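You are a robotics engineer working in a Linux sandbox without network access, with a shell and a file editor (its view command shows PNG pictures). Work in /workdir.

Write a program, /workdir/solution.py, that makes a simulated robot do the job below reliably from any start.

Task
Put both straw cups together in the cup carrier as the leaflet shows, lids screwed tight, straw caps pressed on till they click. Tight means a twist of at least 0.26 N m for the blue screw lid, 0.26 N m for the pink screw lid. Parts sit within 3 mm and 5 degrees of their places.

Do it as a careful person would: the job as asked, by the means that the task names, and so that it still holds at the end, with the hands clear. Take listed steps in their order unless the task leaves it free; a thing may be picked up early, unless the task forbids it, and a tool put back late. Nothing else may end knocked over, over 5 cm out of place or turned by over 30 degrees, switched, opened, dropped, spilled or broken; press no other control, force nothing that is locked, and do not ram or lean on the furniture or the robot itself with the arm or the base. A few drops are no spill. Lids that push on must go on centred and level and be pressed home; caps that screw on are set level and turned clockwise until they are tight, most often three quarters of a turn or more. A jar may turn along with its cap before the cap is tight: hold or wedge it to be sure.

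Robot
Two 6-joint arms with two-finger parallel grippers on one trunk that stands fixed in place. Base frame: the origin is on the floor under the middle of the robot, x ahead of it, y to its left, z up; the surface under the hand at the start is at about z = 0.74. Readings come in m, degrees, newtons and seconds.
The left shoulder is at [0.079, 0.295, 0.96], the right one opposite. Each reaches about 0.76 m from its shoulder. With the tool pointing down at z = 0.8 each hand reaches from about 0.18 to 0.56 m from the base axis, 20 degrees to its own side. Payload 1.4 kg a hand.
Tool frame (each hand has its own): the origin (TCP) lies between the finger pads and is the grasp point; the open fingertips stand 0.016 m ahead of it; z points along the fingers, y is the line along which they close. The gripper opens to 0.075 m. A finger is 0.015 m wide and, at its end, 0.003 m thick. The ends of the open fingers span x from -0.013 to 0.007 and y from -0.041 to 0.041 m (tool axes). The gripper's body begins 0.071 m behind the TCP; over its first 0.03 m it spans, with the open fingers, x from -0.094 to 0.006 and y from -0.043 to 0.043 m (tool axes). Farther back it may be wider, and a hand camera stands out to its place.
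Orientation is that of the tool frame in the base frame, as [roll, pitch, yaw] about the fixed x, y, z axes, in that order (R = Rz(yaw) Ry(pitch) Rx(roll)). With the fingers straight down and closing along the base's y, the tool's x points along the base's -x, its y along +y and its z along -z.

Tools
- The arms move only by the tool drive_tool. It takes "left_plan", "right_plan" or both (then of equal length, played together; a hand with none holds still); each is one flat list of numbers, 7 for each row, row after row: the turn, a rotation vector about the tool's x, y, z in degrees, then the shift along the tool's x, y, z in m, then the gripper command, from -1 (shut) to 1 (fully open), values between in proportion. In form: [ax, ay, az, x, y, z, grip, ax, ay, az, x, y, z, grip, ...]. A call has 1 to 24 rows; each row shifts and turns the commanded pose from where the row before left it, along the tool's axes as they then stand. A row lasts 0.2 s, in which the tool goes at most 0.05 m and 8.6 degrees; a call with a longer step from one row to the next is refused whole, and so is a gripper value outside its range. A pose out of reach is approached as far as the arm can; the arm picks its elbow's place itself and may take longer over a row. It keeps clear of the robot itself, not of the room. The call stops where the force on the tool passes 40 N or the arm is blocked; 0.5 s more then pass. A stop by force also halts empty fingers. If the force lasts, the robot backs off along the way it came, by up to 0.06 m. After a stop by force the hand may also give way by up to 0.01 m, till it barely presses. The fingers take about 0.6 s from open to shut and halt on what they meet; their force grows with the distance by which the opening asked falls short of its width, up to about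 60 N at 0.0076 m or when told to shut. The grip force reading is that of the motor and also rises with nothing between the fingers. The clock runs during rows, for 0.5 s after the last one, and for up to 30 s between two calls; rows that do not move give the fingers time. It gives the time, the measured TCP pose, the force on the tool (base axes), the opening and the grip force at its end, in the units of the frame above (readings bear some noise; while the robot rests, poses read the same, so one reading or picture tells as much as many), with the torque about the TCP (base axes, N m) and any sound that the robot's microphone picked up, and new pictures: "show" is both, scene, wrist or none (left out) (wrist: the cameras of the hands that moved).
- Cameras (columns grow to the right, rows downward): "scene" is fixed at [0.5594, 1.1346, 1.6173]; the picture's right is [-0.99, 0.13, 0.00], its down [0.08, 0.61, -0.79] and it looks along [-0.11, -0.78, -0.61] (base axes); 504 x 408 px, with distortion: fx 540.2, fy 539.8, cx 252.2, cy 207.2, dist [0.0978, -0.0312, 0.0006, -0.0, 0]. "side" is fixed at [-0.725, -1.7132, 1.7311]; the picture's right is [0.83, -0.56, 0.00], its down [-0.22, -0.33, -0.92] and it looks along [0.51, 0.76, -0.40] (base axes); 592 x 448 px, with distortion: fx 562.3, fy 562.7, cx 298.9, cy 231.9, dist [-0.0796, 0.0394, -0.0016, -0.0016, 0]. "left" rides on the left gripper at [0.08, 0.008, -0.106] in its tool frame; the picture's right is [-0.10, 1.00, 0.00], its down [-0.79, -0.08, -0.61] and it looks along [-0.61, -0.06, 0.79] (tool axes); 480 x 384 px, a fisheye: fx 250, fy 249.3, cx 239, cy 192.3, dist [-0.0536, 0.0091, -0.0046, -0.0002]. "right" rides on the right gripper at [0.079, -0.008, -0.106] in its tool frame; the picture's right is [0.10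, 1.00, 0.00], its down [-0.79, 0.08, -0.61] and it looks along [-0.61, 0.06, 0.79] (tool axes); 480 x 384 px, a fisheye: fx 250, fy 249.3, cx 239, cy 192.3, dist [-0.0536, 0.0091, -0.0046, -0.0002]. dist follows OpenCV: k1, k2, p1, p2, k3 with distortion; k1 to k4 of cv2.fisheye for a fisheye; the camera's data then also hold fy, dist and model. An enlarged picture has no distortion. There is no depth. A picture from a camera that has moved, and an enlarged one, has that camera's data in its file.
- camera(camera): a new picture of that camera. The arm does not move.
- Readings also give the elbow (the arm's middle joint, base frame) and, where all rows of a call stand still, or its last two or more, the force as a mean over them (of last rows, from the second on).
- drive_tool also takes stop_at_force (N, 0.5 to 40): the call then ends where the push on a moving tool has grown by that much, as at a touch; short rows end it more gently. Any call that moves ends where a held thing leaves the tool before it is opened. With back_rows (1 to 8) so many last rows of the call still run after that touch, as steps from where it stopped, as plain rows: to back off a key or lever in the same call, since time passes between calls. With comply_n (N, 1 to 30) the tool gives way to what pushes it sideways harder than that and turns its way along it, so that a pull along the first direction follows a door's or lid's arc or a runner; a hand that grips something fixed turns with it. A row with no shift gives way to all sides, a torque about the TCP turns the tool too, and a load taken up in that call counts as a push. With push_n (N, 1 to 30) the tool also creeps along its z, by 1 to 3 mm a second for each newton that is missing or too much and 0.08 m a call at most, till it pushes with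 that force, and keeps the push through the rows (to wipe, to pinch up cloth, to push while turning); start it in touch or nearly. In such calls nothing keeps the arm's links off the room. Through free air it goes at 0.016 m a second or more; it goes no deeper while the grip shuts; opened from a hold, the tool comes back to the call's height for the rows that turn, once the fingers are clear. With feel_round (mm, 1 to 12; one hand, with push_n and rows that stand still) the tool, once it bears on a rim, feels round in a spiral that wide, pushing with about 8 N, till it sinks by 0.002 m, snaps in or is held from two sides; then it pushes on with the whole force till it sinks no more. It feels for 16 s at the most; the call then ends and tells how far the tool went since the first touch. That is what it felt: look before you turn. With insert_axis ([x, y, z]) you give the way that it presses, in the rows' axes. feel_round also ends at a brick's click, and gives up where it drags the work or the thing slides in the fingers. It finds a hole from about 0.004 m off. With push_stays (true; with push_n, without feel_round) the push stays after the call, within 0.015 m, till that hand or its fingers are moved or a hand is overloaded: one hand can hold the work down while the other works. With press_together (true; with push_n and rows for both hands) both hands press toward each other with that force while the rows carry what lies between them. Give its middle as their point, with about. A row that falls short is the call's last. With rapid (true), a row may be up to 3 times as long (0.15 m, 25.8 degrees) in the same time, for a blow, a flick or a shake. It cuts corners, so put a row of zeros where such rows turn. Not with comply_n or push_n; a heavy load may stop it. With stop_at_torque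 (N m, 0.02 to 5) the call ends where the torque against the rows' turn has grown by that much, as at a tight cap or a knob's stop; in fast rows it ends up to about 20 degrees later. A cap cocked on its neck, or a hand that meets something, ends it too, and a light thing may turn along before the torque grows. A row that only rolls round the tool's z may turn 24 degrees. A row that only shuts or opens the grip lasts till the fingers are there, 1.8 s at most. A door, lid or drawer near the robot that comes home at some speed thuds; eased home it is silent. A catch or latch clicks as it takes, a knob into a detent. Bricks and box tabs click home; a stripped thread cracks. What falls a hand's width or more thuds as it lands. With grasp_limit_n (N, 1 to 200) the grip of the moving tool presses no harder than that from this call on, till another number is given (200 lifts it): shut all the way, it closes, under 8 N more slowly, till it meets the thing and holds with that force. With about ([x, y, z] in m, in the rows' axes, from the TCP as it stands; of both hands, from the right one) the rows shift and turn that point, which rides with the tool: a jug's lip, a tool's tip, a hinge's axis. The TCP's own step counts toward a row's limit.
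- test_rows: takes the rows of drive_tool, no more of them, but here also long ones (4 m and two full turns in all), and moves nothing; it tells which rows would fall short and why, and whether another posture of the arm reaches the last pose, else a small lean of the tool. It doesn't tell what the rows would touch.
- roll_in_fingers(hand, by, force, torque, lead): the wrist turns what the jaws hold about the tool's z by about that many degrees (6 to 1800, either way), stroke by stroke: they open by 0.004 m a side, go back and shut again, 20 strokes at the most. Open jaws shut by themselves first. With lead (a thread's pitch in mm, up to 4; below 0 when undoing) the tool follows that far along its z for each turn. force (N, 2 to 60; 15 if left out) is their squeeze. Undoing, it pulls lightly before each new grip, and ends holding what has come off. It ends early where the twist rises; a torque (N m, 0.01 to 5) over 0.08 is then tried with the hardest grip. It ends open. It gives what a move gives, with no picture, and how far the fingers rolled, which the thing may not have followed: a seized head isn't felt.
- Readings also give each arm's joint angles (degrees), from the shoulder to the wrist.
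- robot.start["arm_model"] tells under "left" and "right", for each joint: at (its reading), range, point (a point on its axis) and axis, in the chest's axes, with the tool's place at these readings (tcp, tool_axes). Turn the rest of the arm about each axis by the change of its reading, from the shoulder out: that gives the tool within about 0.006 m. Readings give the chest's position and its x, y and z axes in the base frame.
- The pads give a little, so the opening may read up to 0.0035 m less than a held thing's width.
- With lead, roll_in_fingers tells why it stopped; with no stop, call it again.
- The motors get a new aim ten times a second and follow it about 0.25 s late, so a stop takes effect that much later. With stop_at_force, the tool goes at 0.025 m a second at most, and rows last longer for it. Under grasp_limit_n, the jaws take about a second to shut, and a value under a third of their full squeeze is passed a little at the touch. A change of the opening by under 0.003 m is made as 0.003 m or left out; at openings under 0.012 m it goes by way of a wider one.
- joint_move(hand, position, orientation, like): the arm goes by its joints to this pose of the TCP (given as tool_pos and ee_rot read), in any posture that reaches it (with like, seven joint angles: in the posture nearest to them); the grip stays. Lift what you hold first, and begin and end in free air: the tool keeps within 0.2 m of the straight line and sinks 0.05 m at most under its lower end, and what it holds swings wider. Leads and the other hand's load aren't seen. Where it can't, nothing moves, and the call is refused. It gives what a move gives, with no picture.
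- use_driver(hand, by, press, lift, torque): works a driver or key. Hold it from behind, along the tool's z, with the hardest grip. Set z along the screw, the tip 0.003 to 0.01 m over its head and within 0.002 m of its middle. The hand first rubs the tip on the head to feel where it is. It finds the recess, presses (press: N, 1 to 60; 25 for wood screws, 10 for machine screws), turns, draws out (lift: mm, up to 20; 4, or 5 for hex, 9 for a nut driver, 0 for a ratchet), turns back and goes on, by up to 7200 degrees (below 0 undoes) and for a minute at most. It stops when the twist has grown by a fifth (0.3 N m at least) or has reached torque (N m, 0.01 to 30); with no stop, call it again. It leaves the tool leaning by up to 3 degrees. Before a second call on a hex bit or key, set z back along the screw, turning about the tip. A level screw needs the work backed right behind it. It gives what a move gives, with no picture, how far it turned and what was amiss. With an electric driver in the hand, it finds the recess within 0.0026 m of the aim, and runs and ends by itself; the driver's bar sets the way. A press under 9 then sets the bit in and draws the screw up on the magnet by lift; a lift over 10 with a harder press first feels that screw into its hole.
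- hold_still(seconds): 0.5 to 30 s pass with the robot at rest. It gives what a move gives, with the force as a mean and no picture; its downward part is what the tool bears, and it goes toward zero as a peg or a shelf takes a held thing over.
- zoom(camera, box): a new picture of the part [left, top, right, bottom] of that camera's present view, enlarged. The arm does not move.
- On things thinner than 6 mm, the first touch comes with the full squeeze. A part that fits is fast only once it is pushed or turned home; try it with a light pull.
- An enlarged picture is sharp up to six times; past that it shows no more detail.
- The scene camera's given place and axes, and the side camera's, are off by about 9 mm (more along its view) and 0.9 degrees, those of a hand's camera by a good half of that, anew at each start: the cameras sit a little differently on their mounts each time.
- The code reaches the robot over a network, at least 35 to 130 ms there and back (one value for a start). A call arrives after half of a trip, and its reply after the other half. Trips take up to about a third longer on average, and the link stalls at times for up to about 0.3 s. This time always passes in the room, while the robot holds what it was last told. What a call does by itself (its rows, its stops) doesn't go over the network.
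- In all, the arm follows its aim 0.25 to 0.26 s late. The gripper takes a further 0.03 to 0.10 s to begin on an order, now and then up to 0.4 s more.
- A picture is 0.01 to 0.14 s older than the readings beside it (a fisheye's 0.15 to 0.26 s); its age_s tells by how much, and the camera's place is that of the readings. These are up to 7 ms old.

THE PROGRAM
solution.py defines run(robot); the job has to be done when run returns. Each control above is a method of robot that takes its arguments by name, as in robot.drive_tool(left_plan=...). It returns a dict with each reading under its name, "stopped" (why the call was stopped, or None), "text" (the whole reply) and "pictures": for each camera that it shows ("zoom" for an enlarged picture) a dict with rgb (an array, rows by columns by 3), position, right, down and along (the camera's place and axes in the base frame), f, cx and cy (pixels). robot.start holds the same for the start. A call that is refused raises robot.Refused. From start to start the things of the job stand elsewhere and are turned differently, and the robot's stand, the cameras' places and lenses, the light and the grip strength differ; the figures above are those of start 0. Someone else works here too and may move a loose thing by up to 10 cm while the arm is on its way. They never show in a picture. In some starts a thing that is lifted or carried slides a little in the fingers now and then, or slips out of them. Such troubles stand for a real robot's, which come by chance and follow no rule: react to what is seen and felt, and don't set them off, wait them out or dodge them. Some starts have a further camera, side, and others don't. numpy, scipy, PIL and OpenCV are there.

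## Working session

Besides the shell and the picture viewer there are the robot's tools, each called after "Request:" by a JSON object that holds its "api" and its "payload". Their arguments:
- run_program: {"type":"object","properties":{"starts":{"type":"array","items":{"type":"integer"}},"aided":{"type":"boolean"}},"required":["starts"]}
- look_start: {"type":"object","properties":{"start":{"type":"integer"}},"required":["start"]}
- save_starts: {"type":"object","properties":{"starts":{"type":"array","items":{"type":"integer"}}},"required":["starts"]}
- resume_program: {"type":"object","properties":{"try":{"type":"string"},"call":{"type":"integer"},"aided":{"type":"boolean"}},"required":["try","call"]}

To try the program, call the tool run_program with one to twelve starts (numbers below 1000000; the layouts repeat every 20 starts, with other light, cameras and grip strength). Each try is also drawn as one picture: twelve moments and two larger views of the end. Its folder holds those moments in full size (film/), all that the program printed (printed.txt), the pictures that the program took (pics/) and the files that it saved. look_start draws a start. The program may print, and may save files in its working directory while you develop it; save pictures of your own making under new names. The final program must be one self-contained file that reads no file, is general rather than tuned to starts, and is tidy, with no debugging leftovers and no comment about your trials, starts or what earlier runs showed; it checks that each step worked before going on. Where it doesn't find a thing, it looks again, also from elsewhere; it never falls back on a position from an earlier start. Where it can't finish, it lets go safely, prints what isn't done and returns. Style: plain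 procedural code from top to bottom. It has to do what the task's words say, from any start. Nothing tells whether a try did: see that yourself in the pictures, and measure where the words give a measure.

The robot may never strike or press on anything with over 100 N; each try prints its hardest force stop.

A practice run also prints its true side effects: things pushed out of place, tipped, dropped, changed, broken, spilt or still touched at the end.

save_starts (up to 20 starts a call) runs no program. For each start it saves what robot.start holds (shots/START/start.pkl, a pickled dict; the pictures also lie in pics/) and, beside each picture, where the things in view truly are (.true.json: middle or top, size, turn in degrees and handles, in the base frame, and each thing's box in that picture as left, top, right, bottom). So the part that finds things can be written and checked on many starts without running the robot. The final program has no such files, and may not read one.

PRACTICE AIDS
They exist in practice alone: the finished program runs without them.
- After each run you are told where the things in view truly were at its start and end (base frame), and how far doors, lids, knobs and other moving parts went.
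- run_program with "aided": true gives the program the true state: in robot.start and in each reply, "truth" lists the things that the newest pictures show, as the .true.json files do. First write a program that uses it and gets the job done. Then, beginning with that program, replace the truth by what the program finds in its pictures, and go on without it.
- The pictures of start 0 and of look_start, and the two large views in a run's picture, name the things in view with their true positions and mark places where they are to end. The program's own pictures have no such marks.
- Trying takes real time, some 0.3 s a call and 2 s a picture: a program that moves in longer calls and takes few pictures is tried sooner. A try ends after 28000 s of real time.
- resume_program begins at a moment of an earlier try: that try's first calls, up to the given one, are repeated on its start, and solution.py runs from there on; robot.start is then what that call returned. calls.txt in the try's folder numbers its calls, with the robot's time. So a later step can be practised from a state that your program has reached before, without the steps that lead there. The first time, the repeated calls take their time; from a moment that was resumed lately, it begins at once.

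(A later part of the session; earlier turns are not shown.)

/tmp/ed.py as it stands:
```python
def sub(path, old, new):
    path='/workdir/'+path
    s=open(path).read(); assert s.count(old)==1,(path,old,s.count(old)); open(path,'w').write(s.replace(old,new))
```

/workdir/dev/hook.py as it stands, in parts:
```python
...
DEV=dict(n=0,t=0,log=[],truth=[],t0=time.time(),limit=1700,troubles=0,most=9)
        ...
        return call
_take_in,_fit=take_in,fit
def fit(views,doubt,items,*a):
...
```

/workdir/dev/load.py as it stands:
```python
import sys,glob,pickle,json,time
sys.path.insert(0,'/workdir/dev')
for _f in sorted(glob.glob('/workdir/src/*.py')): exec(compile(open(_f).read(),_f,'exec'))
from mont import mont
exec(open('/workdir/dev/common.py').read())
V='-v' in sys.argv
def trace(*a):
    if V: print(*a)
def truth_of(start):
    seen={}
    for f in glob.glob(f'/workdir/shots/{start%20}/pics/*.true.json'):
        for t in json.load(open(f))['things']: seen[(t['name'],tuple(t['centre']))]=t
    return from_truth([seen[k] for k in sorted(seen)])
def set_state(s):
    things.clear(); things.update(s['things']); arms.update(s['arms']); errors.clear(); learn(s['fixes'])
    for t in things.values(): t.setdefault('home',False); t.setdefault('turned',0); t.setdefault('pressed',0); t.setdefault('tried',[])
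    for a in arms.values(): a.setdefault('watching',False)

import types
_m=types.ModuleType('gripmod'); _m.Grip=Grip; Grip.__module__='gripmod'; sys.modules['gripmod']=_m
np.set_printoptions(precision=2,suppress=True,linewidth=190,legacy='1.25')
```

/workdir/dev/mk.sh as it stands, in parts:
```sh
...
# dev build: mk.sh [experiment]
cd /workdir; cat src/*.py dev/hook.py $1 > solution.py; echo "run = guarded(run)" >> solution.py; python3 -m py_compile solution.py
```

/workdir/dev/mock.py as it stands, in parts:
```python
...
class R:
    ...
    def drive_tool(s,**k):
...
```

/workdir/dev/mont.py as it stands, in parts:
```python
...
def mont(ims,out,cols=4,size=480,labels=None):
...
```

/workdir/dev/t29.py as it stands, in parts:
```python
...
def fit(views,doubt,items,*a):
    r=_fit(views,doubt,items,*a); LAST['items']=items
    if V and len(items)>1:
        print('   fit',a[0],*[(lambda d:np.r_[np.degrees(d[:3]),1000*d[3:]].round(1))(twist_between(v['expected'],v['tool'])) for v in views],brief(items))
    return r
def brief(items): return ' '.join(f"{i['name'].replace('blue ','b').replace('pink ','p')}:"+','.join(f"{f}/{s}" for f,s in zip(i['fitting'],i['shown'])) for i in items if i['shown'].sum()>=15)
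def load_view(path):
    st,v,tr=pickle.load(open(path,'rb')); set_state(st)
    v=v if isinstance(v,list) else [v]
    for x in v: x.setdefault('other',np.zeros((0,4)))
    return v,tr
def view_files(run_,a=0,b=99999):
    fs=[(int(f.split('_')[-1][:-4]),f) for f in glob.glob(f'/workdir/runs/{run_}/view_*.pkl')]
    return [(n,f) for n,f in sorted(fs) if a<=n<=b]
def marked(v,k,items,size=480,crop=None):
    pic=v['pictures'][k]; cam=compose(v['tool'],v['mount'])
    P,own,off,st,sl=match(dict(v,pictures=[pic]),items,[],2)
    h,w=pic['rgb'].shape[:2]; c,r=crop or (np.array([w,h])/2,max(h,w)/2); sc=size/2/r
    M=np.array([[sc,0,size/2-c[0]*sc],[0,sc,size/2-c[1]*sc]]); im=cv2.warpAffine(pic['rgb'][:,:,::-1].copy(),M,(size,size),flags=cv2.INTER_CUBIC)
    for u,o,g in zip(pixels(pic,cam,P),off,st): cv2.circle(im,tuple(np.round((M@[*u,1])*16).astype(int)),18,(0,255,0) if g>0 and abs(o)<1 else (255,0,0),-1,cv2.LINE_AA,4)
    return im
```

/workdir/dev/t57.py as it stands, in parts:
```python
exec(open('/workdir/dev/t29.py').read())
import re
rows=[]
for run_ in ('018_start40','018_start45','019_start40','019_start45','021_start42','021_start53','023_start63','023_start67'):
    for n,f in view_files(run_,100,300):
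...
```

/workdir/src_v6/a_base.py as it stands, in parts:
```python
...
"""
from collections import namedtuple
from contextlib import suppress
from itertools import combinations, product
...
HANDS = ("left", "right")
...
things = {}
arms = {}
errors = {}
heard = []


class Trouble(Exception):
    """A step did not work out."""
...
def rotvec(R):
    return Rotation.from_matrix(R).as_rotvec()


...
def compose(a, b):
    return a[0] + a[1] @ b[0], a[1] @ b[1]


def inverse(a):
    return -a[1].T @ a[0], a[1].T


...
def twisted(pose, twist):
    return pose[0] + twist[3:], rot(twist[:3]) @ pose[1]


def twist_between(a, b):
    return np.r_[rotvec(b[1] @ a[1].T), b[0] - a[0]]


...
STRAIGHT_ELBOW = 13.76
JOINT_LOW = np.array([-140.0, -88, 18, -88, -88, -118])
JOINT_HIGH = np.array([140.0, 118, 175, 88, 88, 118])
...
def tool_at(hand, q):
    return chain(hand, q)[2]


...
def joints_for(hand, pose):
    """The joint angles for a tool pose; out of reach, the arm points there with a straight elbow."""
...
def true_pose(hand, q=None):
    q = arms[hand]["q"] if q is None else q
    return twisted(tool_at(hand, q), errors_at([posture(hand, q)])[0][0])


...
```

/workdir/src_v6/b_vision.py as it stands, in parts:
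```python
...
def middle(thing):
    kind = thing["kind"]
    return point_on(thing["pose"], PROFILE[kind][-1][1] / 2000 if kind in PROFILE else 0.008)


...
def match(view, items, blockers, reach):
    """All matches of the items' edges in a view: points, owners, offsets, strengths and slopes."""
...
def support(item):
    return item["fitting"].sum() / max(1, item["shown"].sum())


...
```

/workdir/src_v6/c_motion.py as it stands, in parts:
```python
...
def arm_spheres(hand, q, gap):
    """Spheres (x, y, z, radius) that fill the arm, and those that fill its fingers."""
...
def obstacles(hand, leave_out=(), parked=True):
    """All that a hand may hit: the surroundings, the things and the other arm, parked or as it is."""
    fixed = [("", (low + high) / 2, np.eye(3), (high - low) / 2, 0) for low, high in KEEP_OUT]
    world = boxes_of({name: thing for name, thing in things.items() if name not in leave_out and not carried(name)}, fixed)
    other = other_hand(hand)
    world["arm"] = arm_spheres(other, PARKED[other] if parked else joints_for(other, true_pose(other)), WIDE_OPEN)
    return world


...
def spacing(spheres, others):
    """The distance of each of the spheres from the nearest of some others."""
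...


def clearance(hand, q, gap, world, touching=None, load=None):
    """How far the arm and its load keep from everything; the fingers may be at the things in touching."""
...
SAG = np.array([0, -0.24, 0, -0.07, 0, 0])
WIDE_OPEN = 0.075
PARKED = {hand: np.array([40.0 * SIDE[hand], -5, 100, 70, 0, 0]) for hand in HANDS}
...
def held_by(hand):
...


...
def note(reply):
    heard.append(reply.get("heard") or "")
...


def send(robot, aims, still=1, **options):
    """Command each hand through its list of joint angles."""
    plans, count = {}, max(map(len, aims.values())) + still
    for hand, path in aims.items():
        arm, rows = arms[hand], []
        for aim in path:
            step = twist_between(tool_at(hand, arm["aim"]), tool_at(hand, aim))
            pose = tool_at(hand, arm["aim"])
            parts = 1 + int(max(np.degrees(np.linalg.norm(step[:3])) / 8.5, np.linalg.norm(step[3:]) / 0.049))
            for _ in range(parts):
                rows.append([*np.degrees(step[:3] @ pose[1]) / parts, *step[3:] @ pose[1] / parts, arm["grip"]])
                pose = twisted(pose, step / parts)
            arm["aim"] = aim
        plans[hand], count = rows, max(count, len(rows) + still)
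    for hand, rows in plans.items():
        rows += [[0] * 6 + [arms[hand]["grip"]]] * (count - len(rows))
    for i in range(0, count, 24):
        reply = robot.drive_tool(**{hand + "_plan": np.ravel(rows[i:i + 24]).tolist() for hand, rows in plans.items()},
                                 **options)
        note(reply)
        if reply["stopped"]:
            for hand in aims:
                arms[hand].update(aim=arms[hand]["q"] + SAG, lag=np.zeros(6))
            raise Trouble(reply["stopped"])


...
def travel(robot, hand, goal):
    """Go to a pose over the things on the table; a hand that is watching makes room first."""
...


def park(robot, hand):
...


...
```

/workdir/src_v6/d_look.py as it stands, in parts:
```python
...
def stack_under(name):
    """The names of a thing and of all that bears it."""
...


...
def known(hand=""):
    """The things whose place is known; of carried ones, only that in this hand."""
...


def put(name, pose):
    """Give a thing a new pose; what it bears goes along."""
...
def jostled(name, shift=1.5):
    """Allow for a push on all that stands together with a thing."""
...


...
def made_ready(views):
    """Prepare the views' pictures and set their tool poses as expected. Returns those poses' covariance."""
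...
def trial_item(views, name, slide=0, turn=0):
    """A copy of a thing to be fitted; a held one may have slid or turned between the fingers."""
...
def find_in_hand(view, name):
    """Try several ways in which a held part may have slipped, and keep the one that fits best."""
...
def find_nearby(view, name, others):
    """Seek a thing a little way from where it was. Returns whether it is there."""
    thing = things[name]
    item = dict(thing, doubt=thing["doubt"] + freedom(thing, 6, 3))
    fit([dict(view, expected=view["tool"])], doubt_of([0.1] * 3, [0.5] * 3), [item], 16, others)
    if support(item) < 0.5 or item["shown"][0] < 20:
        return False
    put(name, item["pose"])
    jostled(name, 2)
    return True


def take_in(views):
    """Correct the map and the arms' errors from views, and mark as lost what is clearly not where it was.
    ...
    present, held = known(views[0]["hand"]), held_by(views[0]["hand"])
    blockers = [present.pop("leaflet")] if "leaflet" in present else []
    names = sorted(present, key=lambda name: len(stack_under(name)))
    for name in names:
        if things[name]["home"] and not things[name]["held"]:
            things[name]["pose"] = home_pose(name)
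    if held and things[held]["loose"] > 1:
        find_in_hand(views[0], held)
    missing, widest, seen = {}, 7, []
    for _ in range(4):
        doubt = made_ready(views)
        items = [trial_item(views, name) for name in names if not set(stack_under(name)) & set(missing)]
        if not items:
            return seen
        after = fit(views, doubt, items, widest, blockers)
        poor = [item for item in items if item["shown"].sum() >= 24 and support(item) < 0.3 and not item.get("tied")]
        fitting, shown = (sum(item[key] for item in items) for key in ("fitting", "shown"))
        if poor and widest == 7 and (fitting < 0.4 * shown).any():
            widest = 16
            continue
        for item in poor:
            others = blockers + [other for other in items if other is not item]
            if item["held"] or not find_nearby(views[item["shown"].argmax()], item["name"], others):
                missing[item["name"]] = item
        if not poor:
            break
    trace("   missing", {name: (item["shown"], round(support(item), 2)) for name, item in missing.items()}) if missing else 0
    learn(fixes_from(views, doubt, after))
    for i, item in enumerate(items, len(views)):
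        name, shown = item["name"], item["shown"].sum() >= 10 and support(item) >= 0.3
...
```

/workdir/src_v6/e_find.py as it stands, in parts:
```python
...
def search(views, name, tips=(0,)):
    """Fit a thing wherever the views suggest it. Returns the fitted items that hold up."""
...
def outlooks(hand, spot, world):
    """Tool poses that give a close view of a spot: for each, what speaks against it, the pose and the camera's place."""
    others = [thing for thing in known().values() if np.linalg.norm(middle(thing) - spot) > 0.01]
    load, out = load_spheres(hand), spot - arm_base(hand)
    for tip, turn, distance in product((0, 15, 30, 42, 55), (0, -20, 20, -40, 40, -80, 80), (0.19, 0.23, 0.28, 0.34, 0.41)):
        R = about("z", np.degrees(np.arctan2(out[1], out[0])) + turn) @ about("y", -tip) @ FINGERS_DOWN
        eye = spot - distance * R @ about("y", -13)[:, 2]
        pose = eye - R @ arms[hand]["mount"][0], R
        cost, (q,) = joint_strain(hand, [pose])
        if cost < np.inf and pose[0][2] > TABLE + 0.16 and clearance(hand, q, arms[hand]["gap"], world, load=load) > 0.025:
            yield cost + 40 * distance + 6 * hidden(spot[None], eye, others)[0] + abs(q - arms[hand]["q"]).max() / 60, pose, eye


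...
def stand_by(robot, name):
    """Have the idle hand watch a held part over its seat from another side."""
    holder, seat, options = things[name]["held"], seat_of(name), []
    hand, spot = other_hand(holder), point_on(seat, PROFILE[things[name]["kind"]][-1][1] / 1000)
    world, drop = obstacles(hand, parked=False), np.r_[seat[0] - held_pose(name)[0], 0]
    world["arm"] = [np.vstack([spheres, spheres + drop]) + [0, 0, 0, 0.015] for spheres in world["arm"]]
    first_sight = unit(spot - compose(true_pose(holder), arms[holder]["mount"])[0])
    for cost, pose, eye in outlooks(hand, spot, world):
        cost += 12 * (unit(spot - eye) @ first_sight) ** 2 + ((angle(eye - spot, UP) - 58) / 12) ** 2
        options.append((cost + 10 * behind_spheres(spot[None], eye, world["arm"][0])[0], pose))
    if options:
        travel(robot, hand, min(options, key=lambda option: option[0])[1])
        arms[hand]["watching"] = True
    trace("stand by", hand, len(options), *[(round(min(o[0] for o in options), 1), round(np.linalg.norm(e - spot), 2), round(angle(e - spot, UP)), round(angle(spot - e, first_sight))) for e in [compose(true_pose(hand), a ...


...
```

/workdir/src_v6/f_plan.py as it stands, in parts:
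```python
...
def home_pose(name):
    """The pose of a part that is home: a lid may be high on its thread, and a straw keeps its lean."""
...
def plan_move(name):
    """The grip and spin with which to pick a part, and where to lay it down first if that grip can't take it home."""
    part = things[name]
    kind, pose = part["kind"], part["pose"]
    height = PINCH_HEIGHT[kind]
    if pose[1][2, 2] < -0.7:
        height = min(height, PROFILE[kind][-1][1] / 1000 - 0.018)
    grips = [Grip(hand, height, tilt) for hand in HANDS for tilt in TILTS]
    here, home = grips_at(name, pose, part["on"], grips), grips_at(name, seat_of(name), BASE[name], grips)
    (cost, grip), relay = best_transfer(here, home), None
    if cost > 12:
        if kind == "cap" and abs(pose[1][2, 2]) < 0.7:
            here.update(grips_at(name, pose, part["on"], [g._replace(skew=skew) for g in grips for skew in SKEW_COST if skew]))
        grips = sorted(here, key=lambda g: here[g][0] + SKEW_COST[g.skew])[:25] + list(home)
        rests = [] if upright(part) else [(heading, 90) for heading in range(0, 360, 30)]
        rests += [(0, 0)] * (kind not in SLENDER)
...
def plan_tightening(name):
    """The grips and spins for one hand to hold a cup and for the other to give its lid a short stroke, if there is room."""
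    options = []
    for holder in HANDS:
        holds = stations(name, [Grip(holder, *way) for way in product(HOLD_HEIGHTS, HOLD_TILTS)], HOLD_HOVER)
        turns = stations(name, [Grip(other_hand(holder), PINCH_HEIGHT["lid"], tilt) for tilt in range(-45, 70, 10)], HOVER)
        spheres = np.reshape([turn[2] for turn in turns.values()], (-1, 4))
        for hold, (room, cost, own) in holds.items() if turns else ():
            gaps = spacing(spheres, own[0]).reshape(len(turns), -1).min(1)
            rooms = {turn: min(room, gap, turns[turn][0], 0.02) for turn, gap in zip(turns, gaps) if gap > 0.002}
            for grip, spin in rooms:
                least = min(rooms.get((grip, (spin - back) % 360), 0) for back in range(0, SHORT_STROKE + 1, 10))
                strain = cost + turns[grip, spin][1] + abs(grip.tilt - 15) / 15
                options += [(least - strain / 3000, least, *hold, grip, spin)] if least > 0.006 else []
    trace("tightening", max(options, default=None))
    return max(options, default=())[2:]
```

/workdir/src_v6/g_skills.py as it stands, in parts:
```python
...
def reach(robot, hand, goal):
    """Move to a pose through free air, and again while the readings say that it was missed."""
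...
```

```bash
cd /workdir; cat dev/t51.py dev/t29.py; grep -n "^\[17[0-5] \|^\[31[0-9] " runs/025_start54/printed.txt | cut -c1-250
```

```text
exec(open('/workdir/dev/t29.py').read())
tiles=[]
for n in sys.argv[2:]:
    if n[0]=='-': continue
    vs,tr=load_view(f'/workdir/runs/{sys.argv[1]}/view_{int(n.rstrip("zw")):03d}.pkl'); take_in(vs); items=LAST['items']; print(n,brief(items))
    tiles+=[marked(v,k,items,480) for v in vs for k in range(len(v['pictures'])) if not(n[-1]=='z' and k==0) and not(n[-1]=='w' and k>0)]
mont(tiles,'/workdir/v/s.jpg',min(len(tiles),2 if len(tiles)==4 else 3),480)
exec(open('/workdir/dev/load.py').read())
_fit=fit; LAST={}
def fit(views,doubt,items,*a):
    r=_fit(views,doubt,items,*a); LAST['items']=items
    if V and len(items)>1:
        print('   fit',a[0],*[(lambda d:np.r_[np.degrees(d[:3]),1000*d[3:]].round(1))(twist_between(v['expected'],v['tool'])) for v in views],brief(items))
    return r
def brief(items): return ' '.join(f"{i['name'].replace('blue ','b').replace('pink ','p')}:"+','.join(f"{f}/{s}" for f,s in zip(i['fitting'],i['shown'])) for i in items if i['shown'].sum()>=15)
def load_view(path):
    st,v,tr=pickle.load(open(path,'rb')); set_state(st)
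    v=v if isinstance(v,list) else [v]
    for x in v: x.setdefault('other',np.zeros((0,4)))
    return v,tr
def view_files(run_,a=0,b=99999):
    fs=[(int(f.split('_')[-1][:-4]),f) for f in glob.glob(f'/workdir/runs/{run_}/view_*.pkl')]
    return [(n,f) for n,f in sorted(fs) if a<=n<=b]
def marked(v,k,items,size=480,crop=None):
    pic=v['pictures'][k]; cam=compose(v['tool'],v['mount'])
    P,own,off,st,sl=match(dict(v,pictures=[pic]),items,[],2)
    h,w=pic['rgb'].shape[:2]; c,r=crop or (np.array([w,h])/2,max(h,w)/2); sc=size/2/r
    M=np.array([[sc,0,size/2-c[0]*sc],[0,sc,size/2-c[1]*sc]]); im=cv2.warpAffine(pic['rgb'][:,:,::-1].copy(),M,(size,size),flags=cv2.INTER_CUBIC)
    for u,o,g in zip(pixels(pic,cam,P),off,st): cv2.circle(im,tuple(np.round((M@[*u,1])*16).astype(int)),18,(0,255,0) if g>0 and abs(o)<1 else (255,0,0),-1,cv2.LINE_AA,4)
    return im
223:[173 201s]   look l innov [-0.1  0.2  0.   0.6 -0.8  0.1] carrier:208/0.9 stand:95/0.8 bbasket:314/0.9 bcap:80/0.7 pbasket:62/0.5 plid:89/0.7 pcap:14/1.0 bbumper:59/0.6 bstraw:18/0.9 pstraw:29/0.9 bcup:113/0.6 pcup:94/0.8 
340:[311 372s]   look r innov [-0.2 -0.1  0.3 -1.2  1.  -0.7] carrier:274/0.9 stand:94/0.9 bcap:68/0.9 plid:85/0.8 bbumper:118/0.5 bstraw:50/0.9 pbumper:58/0.4 pstraw:13/1.0 bcup:128/0.9 pcup:41/0.4 blid:208/0.8 pbasket:82/1.0 
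341:[311 372s] STATE blue lid False
343:[311 372s] settled? blue lid [ 0.07 -0.02  0.32] 0.0 0.0
344:[311 372s] tightening (0.01850924709936956, 0.02, Grip(hand='left', height=-0.031, tilt=-60, skew=0), 70, Grip(hand='right', height=0.012, tilt=35, skew=0), 70)
345:[315 383s]   look l innov [ 0.9  0.1  0.6  1.6  2.2 -0.6] carrier:289/0.6 stand:61/0.9 plid:105/0.8 pcap:42/0.7 bbumper:84/0.6 bstraw:78/1.0 pbumper:68/0.5 pstraw:79/0.9 pcup:44/0.6 blid:203/0.2 pbasket:82/0.9 
```

```bash
cd /workdir; export OMP_NUM_THREADS=1 OPENBLAS_NUM_THREADS=1; cat > dev/t60.py <<'P'
exec(open('/workdir/dev/t29.py').read())
_fn=find_nearby
def find_nearby(view,name,others):
    b=things[name]['pose'][0].copy(); r=_fn(view,name,others); it=LAST['items'][0]
    print('  nearby',name,r,1000*(it['pose'][0]-b),it['shown'],it['fitting'],'dist',np.linalg.norm(b-view['tool'][0]).round(2)); return r
for n in sys.argv[2:]:
    if n[0]=='-': continue
    vs,tr=load_view(f'/workdir/runs/{sys.argv[1]}/view_{int(n):03d}.pkl'); b={k:t['pose'][0].copy() for k,t in things.items()}
    print(n,take_in(vs)); print({k:(1000*(t['pose'][0]-b[k])).round(1) for k,t in things.items() if np.linalg.norm(t['pose'][0]-b[k])>.002})
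P
python3 dev/t60.py 025_start54 173 315 -v
```

```text
   fit 7 [-0.1  0.2  0.   0.6 -0.8  0.1] carrier:188/208 stand:72/95 bbasket:271/312 bcap:58/80 pbasket:3/83 plid:65/89 bbumper:34/59 bstraw:16/18 pstraw:27/29 bcup:69/113 pcup:68/90
  nearby pink basket True [38.14 -7.18  0.04] [62] [34] dist 0.56
   fit 7 [-0.1  0.2  0.   0.6 -0.8  0.1] carrier:189/208 stand:75/95 bbasket:270/314 bcap:55/80 pbasket:28/62 plid:66/89 bbumper:34/59 bstraw:16/18 pstraw:27/29 bcup:68/113 pcup:73/94
173 ['carrier', 'stand', 'blue basket', 'blue cap', 'pink basket', 'pink lid', 'pink cap', 'blue bumper', 'blue straw', 'pink straw', 'blue cup', 'pink cup']
{'pink basket': array([39.3, -9.6,  0.2]), 'pink cap': array([ 5.5,  3.1, -0. ])}
   fit 7 [ 0.9  0.1  0.6  1.6  2.2 -0.6] carrier:187/289 stand:57/61 plid:83/105 pcap:29/42 bbumper:49/84 bstraw:78/78 pbumper:35/68 pstraw:71/79 pcup:26/44 blid:34/203 pbasket:73/82
315 ['carrier', 'stand', 'pink lid', 'pink cap', 'blue bumper', 'blue straw', 'pink bumper', 'pink straw', 'pink cup', 'pink basket']
{'blue lid': array([ 0.1,  2.1, -2. ]), 'pink basket': array([ 0.2, -2. ,  0.2])}
```

```bash
cd /workdir; export OMP_NUM_THREADS=1 OPENBLAS_NUM_THREADS=1; cat > dev/t61.py <<'P'
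exec(open('/workdir/dev/t29.py').read())
for w in (7,9,12,16,22):
    vs,tr=load_view(f'/workdir/runs/{sys.argv[1]}/view_{int(sys.argv[2]):03d}.pkl')
    present=known(vs[0]['hand']); bl=[present.pop('leaflet')]
    names=sorted(present,key=lambda n:len(stack_under(n)))
    for n in names:
        if things[n]['home'] and not things[n]['held']: things[n]['pose']=home_pose(n)
    d=made_ready(vs); 
    if w==7: print(np.r_[np.degrees(np.sqrt(np.diag(d))[:3]),1000*np.sqrt(np.diag(d))[3:6]]); print([(t['name'],t['centre'],t['yaw']) for t in tr if 'carrier' in t['name'] or 'blue' in t['name']]); print(things['carrier']['pose'][0]*1000,things['blue lid']['pose'][0]*1000)
    items=[trial_item(vs,n) for n in names]; fit(vs,d,items,w,bl)
P
python3 dev/t61.py 025_start54 315 -v;  grep -n "^\[3[12][0-9] " runs/025_start54/printed.txt | cut -c1-250
```

```text
[0.98 1.16 0.73 4.14 3.65 5.44]
[('cup carrier', [0.451, -0.108, 0.748], -84.0), ('blue bumper', [0.451, -0.057, 0.761], 4.0), ('blue cup', [0.451, -0.057, 0.796], 25.0), ('blue straw', [0.585, -0.114, 0.81], -5.0), ('blue screw lid', [0.451, -0.057, 0.846], 38.0), ('blue straw cap', [0.621, -0.04, 0.749], -157.0)]
[ 450.35 -112.2   739.89] [448.83 -60.13 830.89]
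   fit 7 [ 0.9  0.1  0.6  1.6  2.2 -0.6] carrier:187/289 stand:57/61 plid:83/105 pcap:29/42 bbumper:49/84 bstraw:78/78 pbumper:35/68 pstraw:71/79 pcup:26/44 blid:34/203 pbasket:73/82
   fit 9 [-0.1  0.3  0.5  2.7  4.  -3.3] carrier:229/278 stand:56/61 plid:86/105 pcap:32/42 bbumper:52/96 bstraw:78/78 pbumper:35/67 pstraw:70/80 pcup:28/41 blid:127/196 pbasket:73/82
   fit 12 [-0.   0.3  0.5  2.6  4.  -3.2] carrier:226/278 stand:55/61 plid:85/105 pcap:33/42 bbumper:52/96 bstraw:78/78 pbumper:36/67 pstraw:71/80 pcup:25/41 blid:125/196 pbasket:73/82
   fit 16 [-0.1  0.3  0.5  2.7  4.1 -3.3] carrier:229/278 stand:55/61 plid:84/105 pcap:30/42 bbumper:52/96 bstraw:78/78 pbumper:35/67 pstraw:72/80 pcup:25/41 blid:125/196 pbasket:73/82
   fit 22 [-0.1  0.3  0.5  2.6  4.1 -3.3] carrier:228/278 stand:58/61 plid:85/105 pcap:32/42 bbumper:52/96 bstraw:78/78 pbumper:36/67 pstraw:71/80 pcup:26/41 blid:126/196 pbasket:73/82
340:[311 372s]   look r innov [-0.2 -0.1  0.3 -1.2  1.  -0.7] carrier:274/0.9 stand:94/0.9 bcap:68/0.9 plid:85/0.8 bbumper:118/0.5 bstraw:50/0.9 pbumper:58/0.4 pstraw:13/1.0 bcup:128/0.9 pcup:41/0.4 blid:208/0.8 pbasket:82/1.0 
341:[311 372s] STATE blue lid False
343:[311 372s] settled? blue lid [ 0.07 -0.02  0.32] 0.0 0.0
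344:[311 372s] tightening (0.01850924709936956, 0.02, Grip(hand='left', height=-0.031, tilt=-60, skew=0), 70, Grip(hand='right', height=0.012, tilt=35, skew=0), 70)
345:[315 383s]   look l innov [ 0.9  0.1  0.6  1.6  2.2 -0.6] carrier:289/0.6 stand:61/0.9 plid:105/0.8 pcap:42/0.7 bbumper:84/0.6 bstraw:78/1.0 pbumper:68/0.5 pstraw:79/0.9 pcup:44/0.6 blid:203/0.2 pbasket:82/0.9 
347:[321 394s]   look r innov [-0.3 -0.1 -0.3 -0.1 -1.3  0.6] carrier:191/0.9 stand:122/0.9 bcap:70/0.9 bbumper:118/0.5 bstraw:97/1.0 pbumper:37/0.0 pstraw:81/0.8 bcup:194/0.6 pcup:58/0.7 bbasket:175/0.2 pbasket:72/1.0 LOST ['blue lid']
348:[321 394s]    cand blue lid blue cup [ 0.45 -0.06  0.83] [0.01 0.   1.  ] 0.69 [206]
349:[321 394s]    cand blue lid blue cup [ 0.45 -0.06  0.84] [0.39 0.21 0.9 ] 0.36 [211]
350:[321 394s] settled? blue lid [0.34 0.01 0.56] 0.6 0.6
351:[321 394s] tightening (0.01850915890524099, 0.02, Grip(hand='left', height=-0.031, tilt=-60, skew=0), 70, Grip(hand='right', height=0.012, tilt=35, skew=0), 70)
352:[325 405s]   look l innov [-0.7  0.2 -0.1  0.7  2.6 -2.5] carrier:257/0.8 stand:56/0.9 plid:105/0.9 pcap:42/0.8 bbumper:94/0.6 bstraw:77/1.0 pbumper:73/0.5 pstraw:80/0.8 pcup:41/0.6 blid:199/0.7 pbasket:82/0.9 
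353:[328 408s]   look l innov [-0.3  0.  -0.1 -0.4 -0.8 -1.1] carrier:93/0.7 stand:96/1.0 bcap:29/1.0 plid:106/0.8 pcap:34/0.8 bbumper:55/0.2 bstraw:29/1.0 pstraw:32/1.0 bcup:43/0.3 pcup:43/0.6 blid:102/0.9 pbasket:82/0.8 
```

```bash
cd /workdir; export OMP_NUM_THREADS=1 OPENBLAS_NUM_THREADS=1; cat > dev/t62.py <<'P'
exec(open('/workdir/dev/t29.py').read())
cnt=0
for run_ in sys.argv[1:]:
  for n,f in view_files(run_):
    res=[]
    vs,tr=load_view(f)
    present=known(vs[0]['hand']); bl=[present.pop('leaflet')] if 'leaflet' in present else []
    names=sorted(present,key=lambda n:len(stack_under(n))); held=held_by(vs[0]['hand'])
    for k in names:
        if things[k]['home'] and not things[k]['held']: things[k]['pose']=home_pose(k)
    if held and things[held]['loose']>1: find_in_hand(vs[0],held)
    for w in (7,12):
        d=made_ready(vs); items=[trial_item(vs,k) for k in names]; fit(vs,d,items,w,bl)
        res.append((sum(i['fitting'].sum() for i in items),items,twist_between(vs[0]['expected'],vs[0]['tool'])))
    cnt+=1
    big=[i['name'] for i in res[0][1] if i['shown'].sum()>=100 and support(i)<.3 and i['kind'] in('cup','lid','carrier')]
    if abs(res[0][0]-res[1][0])>.06*res[0][0] or big:
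        print(run_[-2:],n,res[0][0],res[1][0],big,'sd',(1000*np.sqrt(np.diag(d))[3:6].max()).round(1),'diff',(1000*(res[0][2]-res[1][2])[3:]).round(1),' '.join(f"{a['name']}:{a['fitting'].sum()}>{b['fitting'].sum()}/{a['shown'].sum()}" for a,b in zip(res[0][1],res[1][1]) if abs(a['fitting'].sum()-b['fitting'].sum())>20),flush=True)
print(cnt)
P
time (python3 dev/t62.py 025_start54 024_start51 > /tmp/a.txt & python3 dev/t62.py 025_start65 024_start52 > /tmp/b.txt; wait); cat /tmp/a.txt /tmp/b.txt | cut -c1-220
```

```text
54 281 586 501 [] sd 4.3 diff [ 0.7  1.8 -1. ] carrier:156>73/204
54 315 722 865 ['blue lid'] sd 5.4 diff [-1.  -1.8  2.6] carrier:187>226/289 blue lid:34>125/203
54 355 281 277 ['pink lid'] sd 2.5 diff [0.2 0.  0. ] 
51 437 722 719 ['pink cup'] sd 2.0 diff [ 0.   0.1 -0. ] 
51 589 259 334 [] sd 2.5 diff [-0.1 -0.  -0. ] blue cap:46>122/136
51 605 330 383 [] sd 1.9 diff [-0.3  0.3  0.3] blue cap:58>110/136
310
65 49 348 347 ['pink cup'] sd 4.1 diff [ 0.1 -0.   0. ] 
65 260 742 685 [] sd 4.3 diff [ 0.5  0.4 -0.2] carrier:185>137/210
65 581 128 162 [] sd 3.8 diff [-0.5  0.4  0.4] blue cap:37>74/84
65 583 104 121 [] sd 2.0 diff [-2.4  1.2  1.3] 
52 239 739 742 ['blue cup'] sd 1.3 diff [-0.  -0.1  0.1] 
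52 291 754 706 [] sd 5.0 diff [ 0.5  0.1 -0.3] blue lid:149>119/173
52 645 62 66 [] sd 2.5 diff [-0.1 -0.1  0.3] 
315
real	2m10.642s
user	4m10.264s
sys	0m2.277s
```

```bash
cd /workdir; export OMP_NUM_THREADS=1 OPENBLAS_NUM_THREADS=1; cat > dev/t63.py <<'P'
exec(open('/workdir/dev/t29.py').read())
tiles=[]
for a in sys.argv[1:]:
    run_,n=a.split(':')
    vs,tr=load_view(f'/workdir/runs/{run_}/view_{int(n):03d}.pkl')
    present=known(vs[0]['hand']); bl=[present.pop('leaflet')] if 'leaflet' in present else []
    names=sorted(present,key=lambda n:len(stack_under(n))); held=held_by(vs[0]['hand'])
    for k in names:
        if things[k]['home'] and not things[k]['held']: things[k]['pose']=home_pose(k)
    if held and things[held]['loose']>1: find_in_hand(vs[0],held)
    for w in (7,12):
        d=made_ready(vs); items=[trial_item(vs,k) for k in names]; fit(vs,d,items,w,bl)
        print(a,w,held,brief(items))
        v=vs[0]; tiles.append(marked(v,len(v['pictures'])-1,items,400))
mont(tiles,'/workdir/v/s.jpg',4,400)
P
python3 dev/t63.py 024_start51:589 024_start51:605 025_start65:581 025_start65:583
```

```text
024_start51:589 7 None carrier:49/54 stand:71/81 bcap:46/136 pbumper:37/59 pcup:27/32 plid:26/29
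024_start51:589 12 None carrier:49/54 stand:71/81 bcap:122/137 pbumper:37/59 pcup:27/32 plid:25/29
024_start51:605 7 None carrier:119/140 stand:41/50 bcap:58/136 pcap:28/28 bbumper:40/59 bcup:18/26 blid:24/29
024_start51:605 12 None carrier:119/140 stand:41/50 bcap:110/134 pcap:28/28 bbumper:41/59 bcup:18/26 blid:24/29
025_start65:581 7 None carrier:49/50 stand:13/16 bcap:37/84 bbumper:24/31
025_start65:581 12 None carrier:49/50 stand:13/16 bcap:74/84 bbumper:21/31
025_start65:583 7 None carrier:52/52 bcap:20/42 bbumper:32/44
025_start65:583 12 None carrier:51/51 bcap:37/42 bbumper:33/43
```

View /workdir/v/s.jpg

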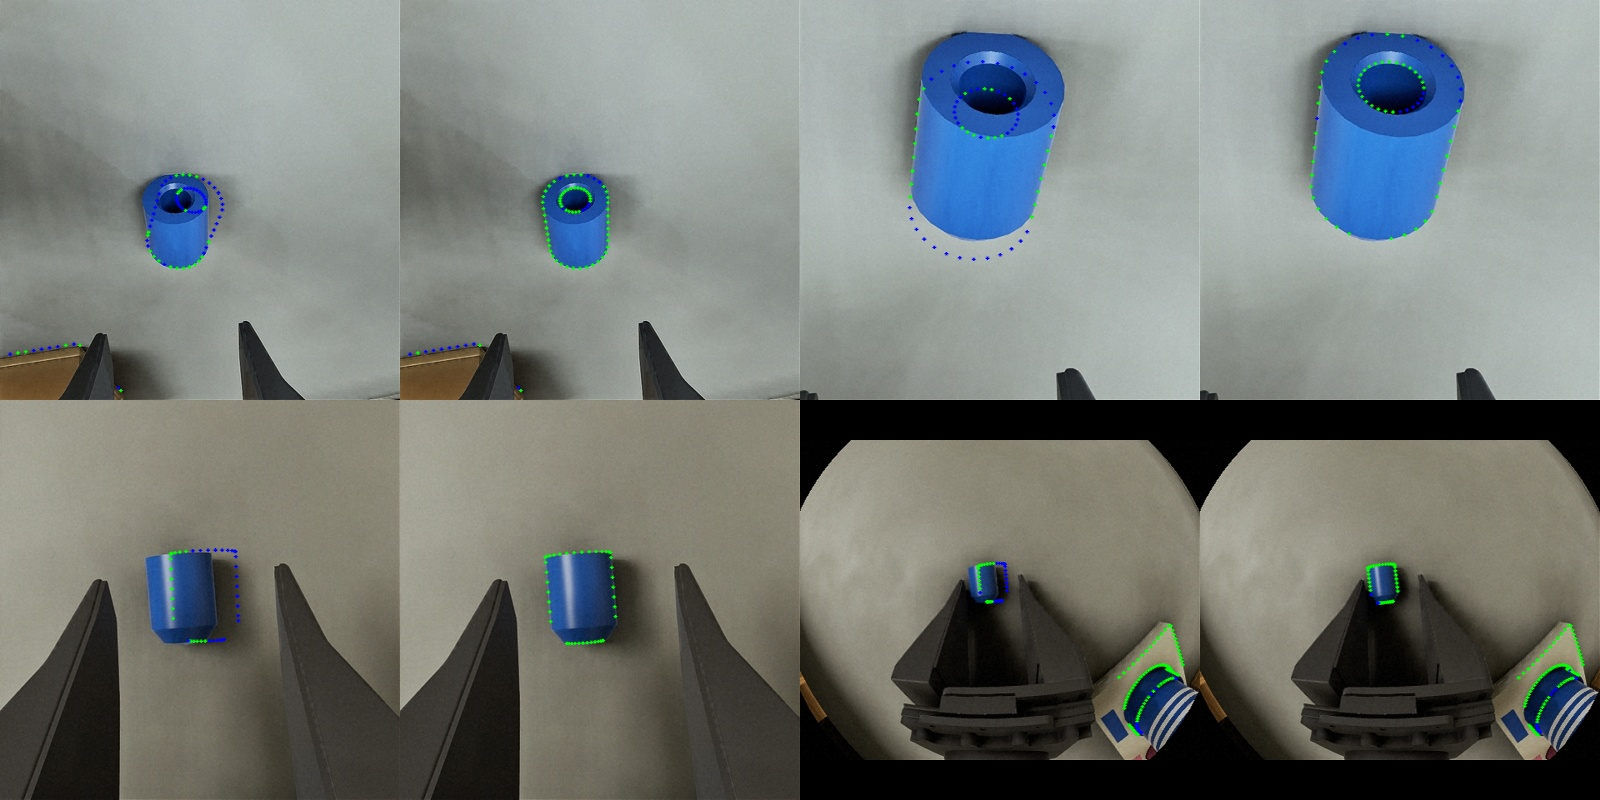

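```bash
cd /workdir; export OMP_NUM_THREADS=1 OPENBLAS_NUM_THREADS=1; python3 - <<'P'
exec(open('/tmp/ed.py').read())
sub('src/d_look.py','''    if support(item) < 0.5 or item["shown"][0] < 20:
        return False
    put(name, item["pose"])
    jostled(name, 2)
    return True

''','''    if support(item) < 0.5 or item["shown"][0] < 20 or np.linalg.norm(middle(item) - middle(thing)) > 0.02:
        return False
    put(name, item["pose"])
    jostled(name, 2)
    return True


def best_fit(views, names, blockers):
    """Fit some things to views, from close by and from farther off. Returns the better fit's items and covariances."""
    fits = []
    for widest, trust in ((7, 1), (12, 0.95)):
        doubt = made_ready(views)
        items = [trial_item(views, name) for name in names]
        after = fit(views, doubt, items, widest, blockers)
        fits.append((trust * sum(item["fitting"].sum() for item in items), items, doubt, after, [dict(view) for view in views]))
    _, items, doubt, after, views[:] = max(fits, key=lambda option: option[0])
    return items, doubt, after

''')
sub('src/d_look.py','''    missing, widest, seen = {}, 7, []
    for _ in range(4):
        doubt = made_ready(views)
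        items = [trial_item(views, name) for name in names if not set(stack_under(name)) & set(missing)]
        if not items:
            return seen
        after = fit(views, doubt, items, widest, blockers)
        poor = [item for item in items if item["shown"].sum() >= 24 and support(item) < 0.3 and not item.get("tied")]
        fitting, shown = (sum(item[key] for item in items) for key in ("fitting", "shown"))
        if poor and widest == 7 and (fitting < 0.4 * shown).any():
            widest = 16
            continue
        for item in poor:
''','''    missing, seen = {}, []
    for _ in range(3):
        names = [name for name in names if not set(stack_under(name)) & set(missing)]
        if not names:
            return seen
        items, doubt, after = best_fit(views, names, blockers)
        poor = [item for item in items if item["shown"].sum() >= 24 and support(item) < 0.3 and not item.get("tied")]
        for item in poor:
''')
# falling short
sub('src/a_base.py','from collections import namedtuple\n','import re\nfrom collections import namedtuple\n')
sub('src/a_base.py','JOINT_LOW = np.array([-140.0, -88, 18,','JOINT_LOW = np.array([-140.0, -62, 18,')
sub('src/c_motion.py','''    plans, count = {}, max(map(len, aims.values())) + still
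    for hand, path in aims.items():
        arm, rows = arms[hand], []
        for aim in path:
            step = twist_between(tool_at(hand, arm["aim"]), tool_at(hand, aim))
            pose = tool_at(hand, arm["aim"])
            parts = 1 + int(max(np.degrees(np.linalg.norm(step[:3])) / 8.5, np.linalg.norm(step[3:]) / 0.049))
            for _ in range(parts):
                rows.append([*np.degrees(step[:3] @ pose[1]) / parts, *step[3:] @ pose[1] / parts, arm["grip"]])
                pose = twisted(pose, step / parts)
            arm["aim"] = aim
        plans[hand], count = rows, max(count, len(rows) + still)
    for hand, rows in plans.items():
        rows += [[0] * 6 + [arms[hand]["grip"]]] * (count - len(rows))
    for i in range(0, count, 24):
        reply = robot.drive_tool(**{hand + "_plan": np.ravel(rows[i:i + 24]).tolist() for hand, rows in plans.items()},
                                 **options)
        note(reply)
        if reply["stopped"]:
            for hand in aims:
                arms[hand].update(aim=arms[hand]["q"] + SAG, lag=np.zeros(6))
            raise Trouble(reply["stopped"])
''','''    poses = {hand: waypoints(hand, path) for hand, path in aims.items()}
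    count = max(map(len, poses.values())) + still
    for series in poses.values():
        series += series[-1:] * (count - len(series))
    for first in range(0, count - 1, 24):
        reply = robot.drive_tool(**{hand + "_plan": rows_through(series[first:first + 25], arms[hand]["grip"])
                                    for hand, series in poses.items()}, **options)
        note(reply)
        short = re.search(r"out of reach.*?row (\\d+).*", reply["text"])
        if reply["stopped"] or short:
            for hand, series in poses.items():
                arm = arms[hand]
                pressing = not reply["stopped"] and arm["force"][2] > 7
                arm["aim"] = joints_for(hand, series[first + int(short[1]) - 1]) if pressing else arm["q"] + SAG
                arm["lag"] = np.zeros(6)
            berth["arms"] += 0.005 * ("other arm" in reply["text"])
            raise Trouble(reply["stopped"] or short[0])
    for hand, path in aims.items():
        arms[hand]["aim"] = [arms[hand]["aim"], *path][-1]
''')
sub('src/c_motion.py','''def send(robot, aims, still=1, **options):
''','''def waypoints(hand, path):
    """The commanded poses from now on through a list of joint angles, no more than a row apart."""
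    poses = [tool_at(hand, arms[hand]["aim"])]
    for aim in path:
        start, step = poses[-1], twist_between(poses[-1], tool_at(hand, aim))
        parts = 1 + int(max(np.degrees(np.linalg.norm(step[:3])) / 8.5, np.linalg.norm(step[3:]) / 0.049))
        poses += [twisted(start, step * (i + 1) / parts) for i in range(parts)]
    return poses


def rows_through(poses, grip):
    steps = [compose(inverse(a), b) for a, b in zip(poses, poses[1:])]
    return [float(value) for p, R in steps for value in (*np.degrees(rotvec(R)), *p, grip)]


def send(robot, aims, still=1, **options):
''')
sub('src/a_base.py','heard = []\n','heard = []\nberth = {"arms": 0}\n')
sub('src/c_motion.py','''    world["arm"] = arm_spheres(other, PARKED[other] if parked else joints_for(other, true_pose(other)), WIDE_OPEN)
''','''    shapes = arm_spheres(other, PARKED[other] if parked else joints_for(other, true_pose(other)), WIDE_OPEN)
    world["arm"] = [spheres + [0, 0, 0, berth["arms"]] for spheres in shapes]
''')
sub('src/f_plan.py','''gaps = spacing(spheres, own[0]).reshape(len(turns), -1).min(1)''','''gaps = spacing(spheres, own[0]).reshape(len(turns), -1).min(1) - berth["arms"]''')
sub('src/e_find.py','''+ [0, 0, 0, 0.015] for spheres in world["arm"]]''','''+ [0, 0, 0, 0.025] for spheres in world["arm"]]''')
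sub('src/e_find.py','''clearance(hand, q, arms[hand]["gap"], world, load=load) > 0.025''','''clearance(hand, q, WIDE_OPEN, world, load=load) > 0.025''')
sub('src/e_find.py','''        travel(robot, hand, min(options, key=lambda option: option[0])[1])
        arms[hand]["watching"] = True
''','''        with suppress(Trouble):
            travel(robot, hand, min(options, key=lambda option: option[0])[1])
        arms[hand]["watching"] = True
''')
sub('src/h_job.py','''    part = things[name]
    if part["held"] and not part["on"]:
        lift_out''','''    part = things[name]
    for hand in HANDS:
        if arms[hand]["watching"]:
            park(robot, hand)
    if part["held"] and not part["on"]:
        lift_out''')
sub('dev/hook.py',"if not re.match(r'(time_s|left|right|chest|[\\d.]+ times)',l) and l.strip()]","if (not re.match(r'(time_s|left|right|chest|[\\d.]+ times)',l) or 'reach' in l) and l.strip()]")
sub('dev/hook.py',"def fit(views,doubt,items,*a):\n    DEV['items']=items; return _fit(views,doubt,items,*a)","def best_fit(*a):\n    r=_fit(*a); DEV['items']=r[0]; return r")
sub('dev/hook.py',"_take_in,_fit=take_in,fit","_take_in,_fit=take_in,best_fit")
sub('dev/t29.py',"def brief(items)","_bf=best_fit\ndef best_fit(*a):\n    r=_bf(*a); LAST['items']=r[0]; return r\ndef brief(items)")
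P
grep -rn "text" runs/025_start65/printed.txt | head -3; python3 - <<'P'
import pickle
r=pickle.load(open('/workdir/shots/0/start.pkl','rb')); print(r['text'][:1500]); print(r.keys())
P
```

```text
time_s: 0.0
left_tool_pos: [0.3234, 0.2204, 0.9775]
left_ee_rot: [179.9, -1.4, 179.8]
left_ft_force: [0.1, 0.5, 0.0]
left_torque: [-0.01, 0.0, 0.0]
left_finger_gap: 0.075
left_finger_force: 0.1
left_joint angles: [14.5, 11.1, 0.0, 93.2, 77.1, 89.8, 14.2]
left_elbow: [0.1289, 0.282, 1.219]
right_tool_pos: [0.2918, -0.4177, 1.0005]
right_ee_rot: [-179.1, -0.4, 179.8]
right_ft_force: [1.5, -0.5, 0.0]
right_torque: [-0.02, -0.01, -0.01]
right_finger_gap: 0.075
right_finger_force: 0.0
right_joint angles: [-22.6, 6.2, 0.0, 93.5, 80.4, 91.0, -22.5]
right_elbow: [0.105, -0.3189, 1.2219]
chest position: [0.0001, 0.0, 0.96]
chest axes: [[1.0, 0.0, 0.0], [0.0, 1.0, 0.0], [0.0, 0.0, 1.0]]
dict_keys(['stopped', 'text', 'time_s', 'left_tool_pos', 'left_ee_rot', 'left_ft_force', 'left_torque', 'left_finger_gap', 'left_finger_force', 'left_joint angles', 'left_elbow', 'right_tool_pos', 'right_ee_rot', 'right_ft_force', 'right_torque', 'right_finger_gap', 'right_finger_force', 'right_joint angles', 'right_elbow', 'chest position', 'chest axes', 'pictures', 'arm_model'])
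```

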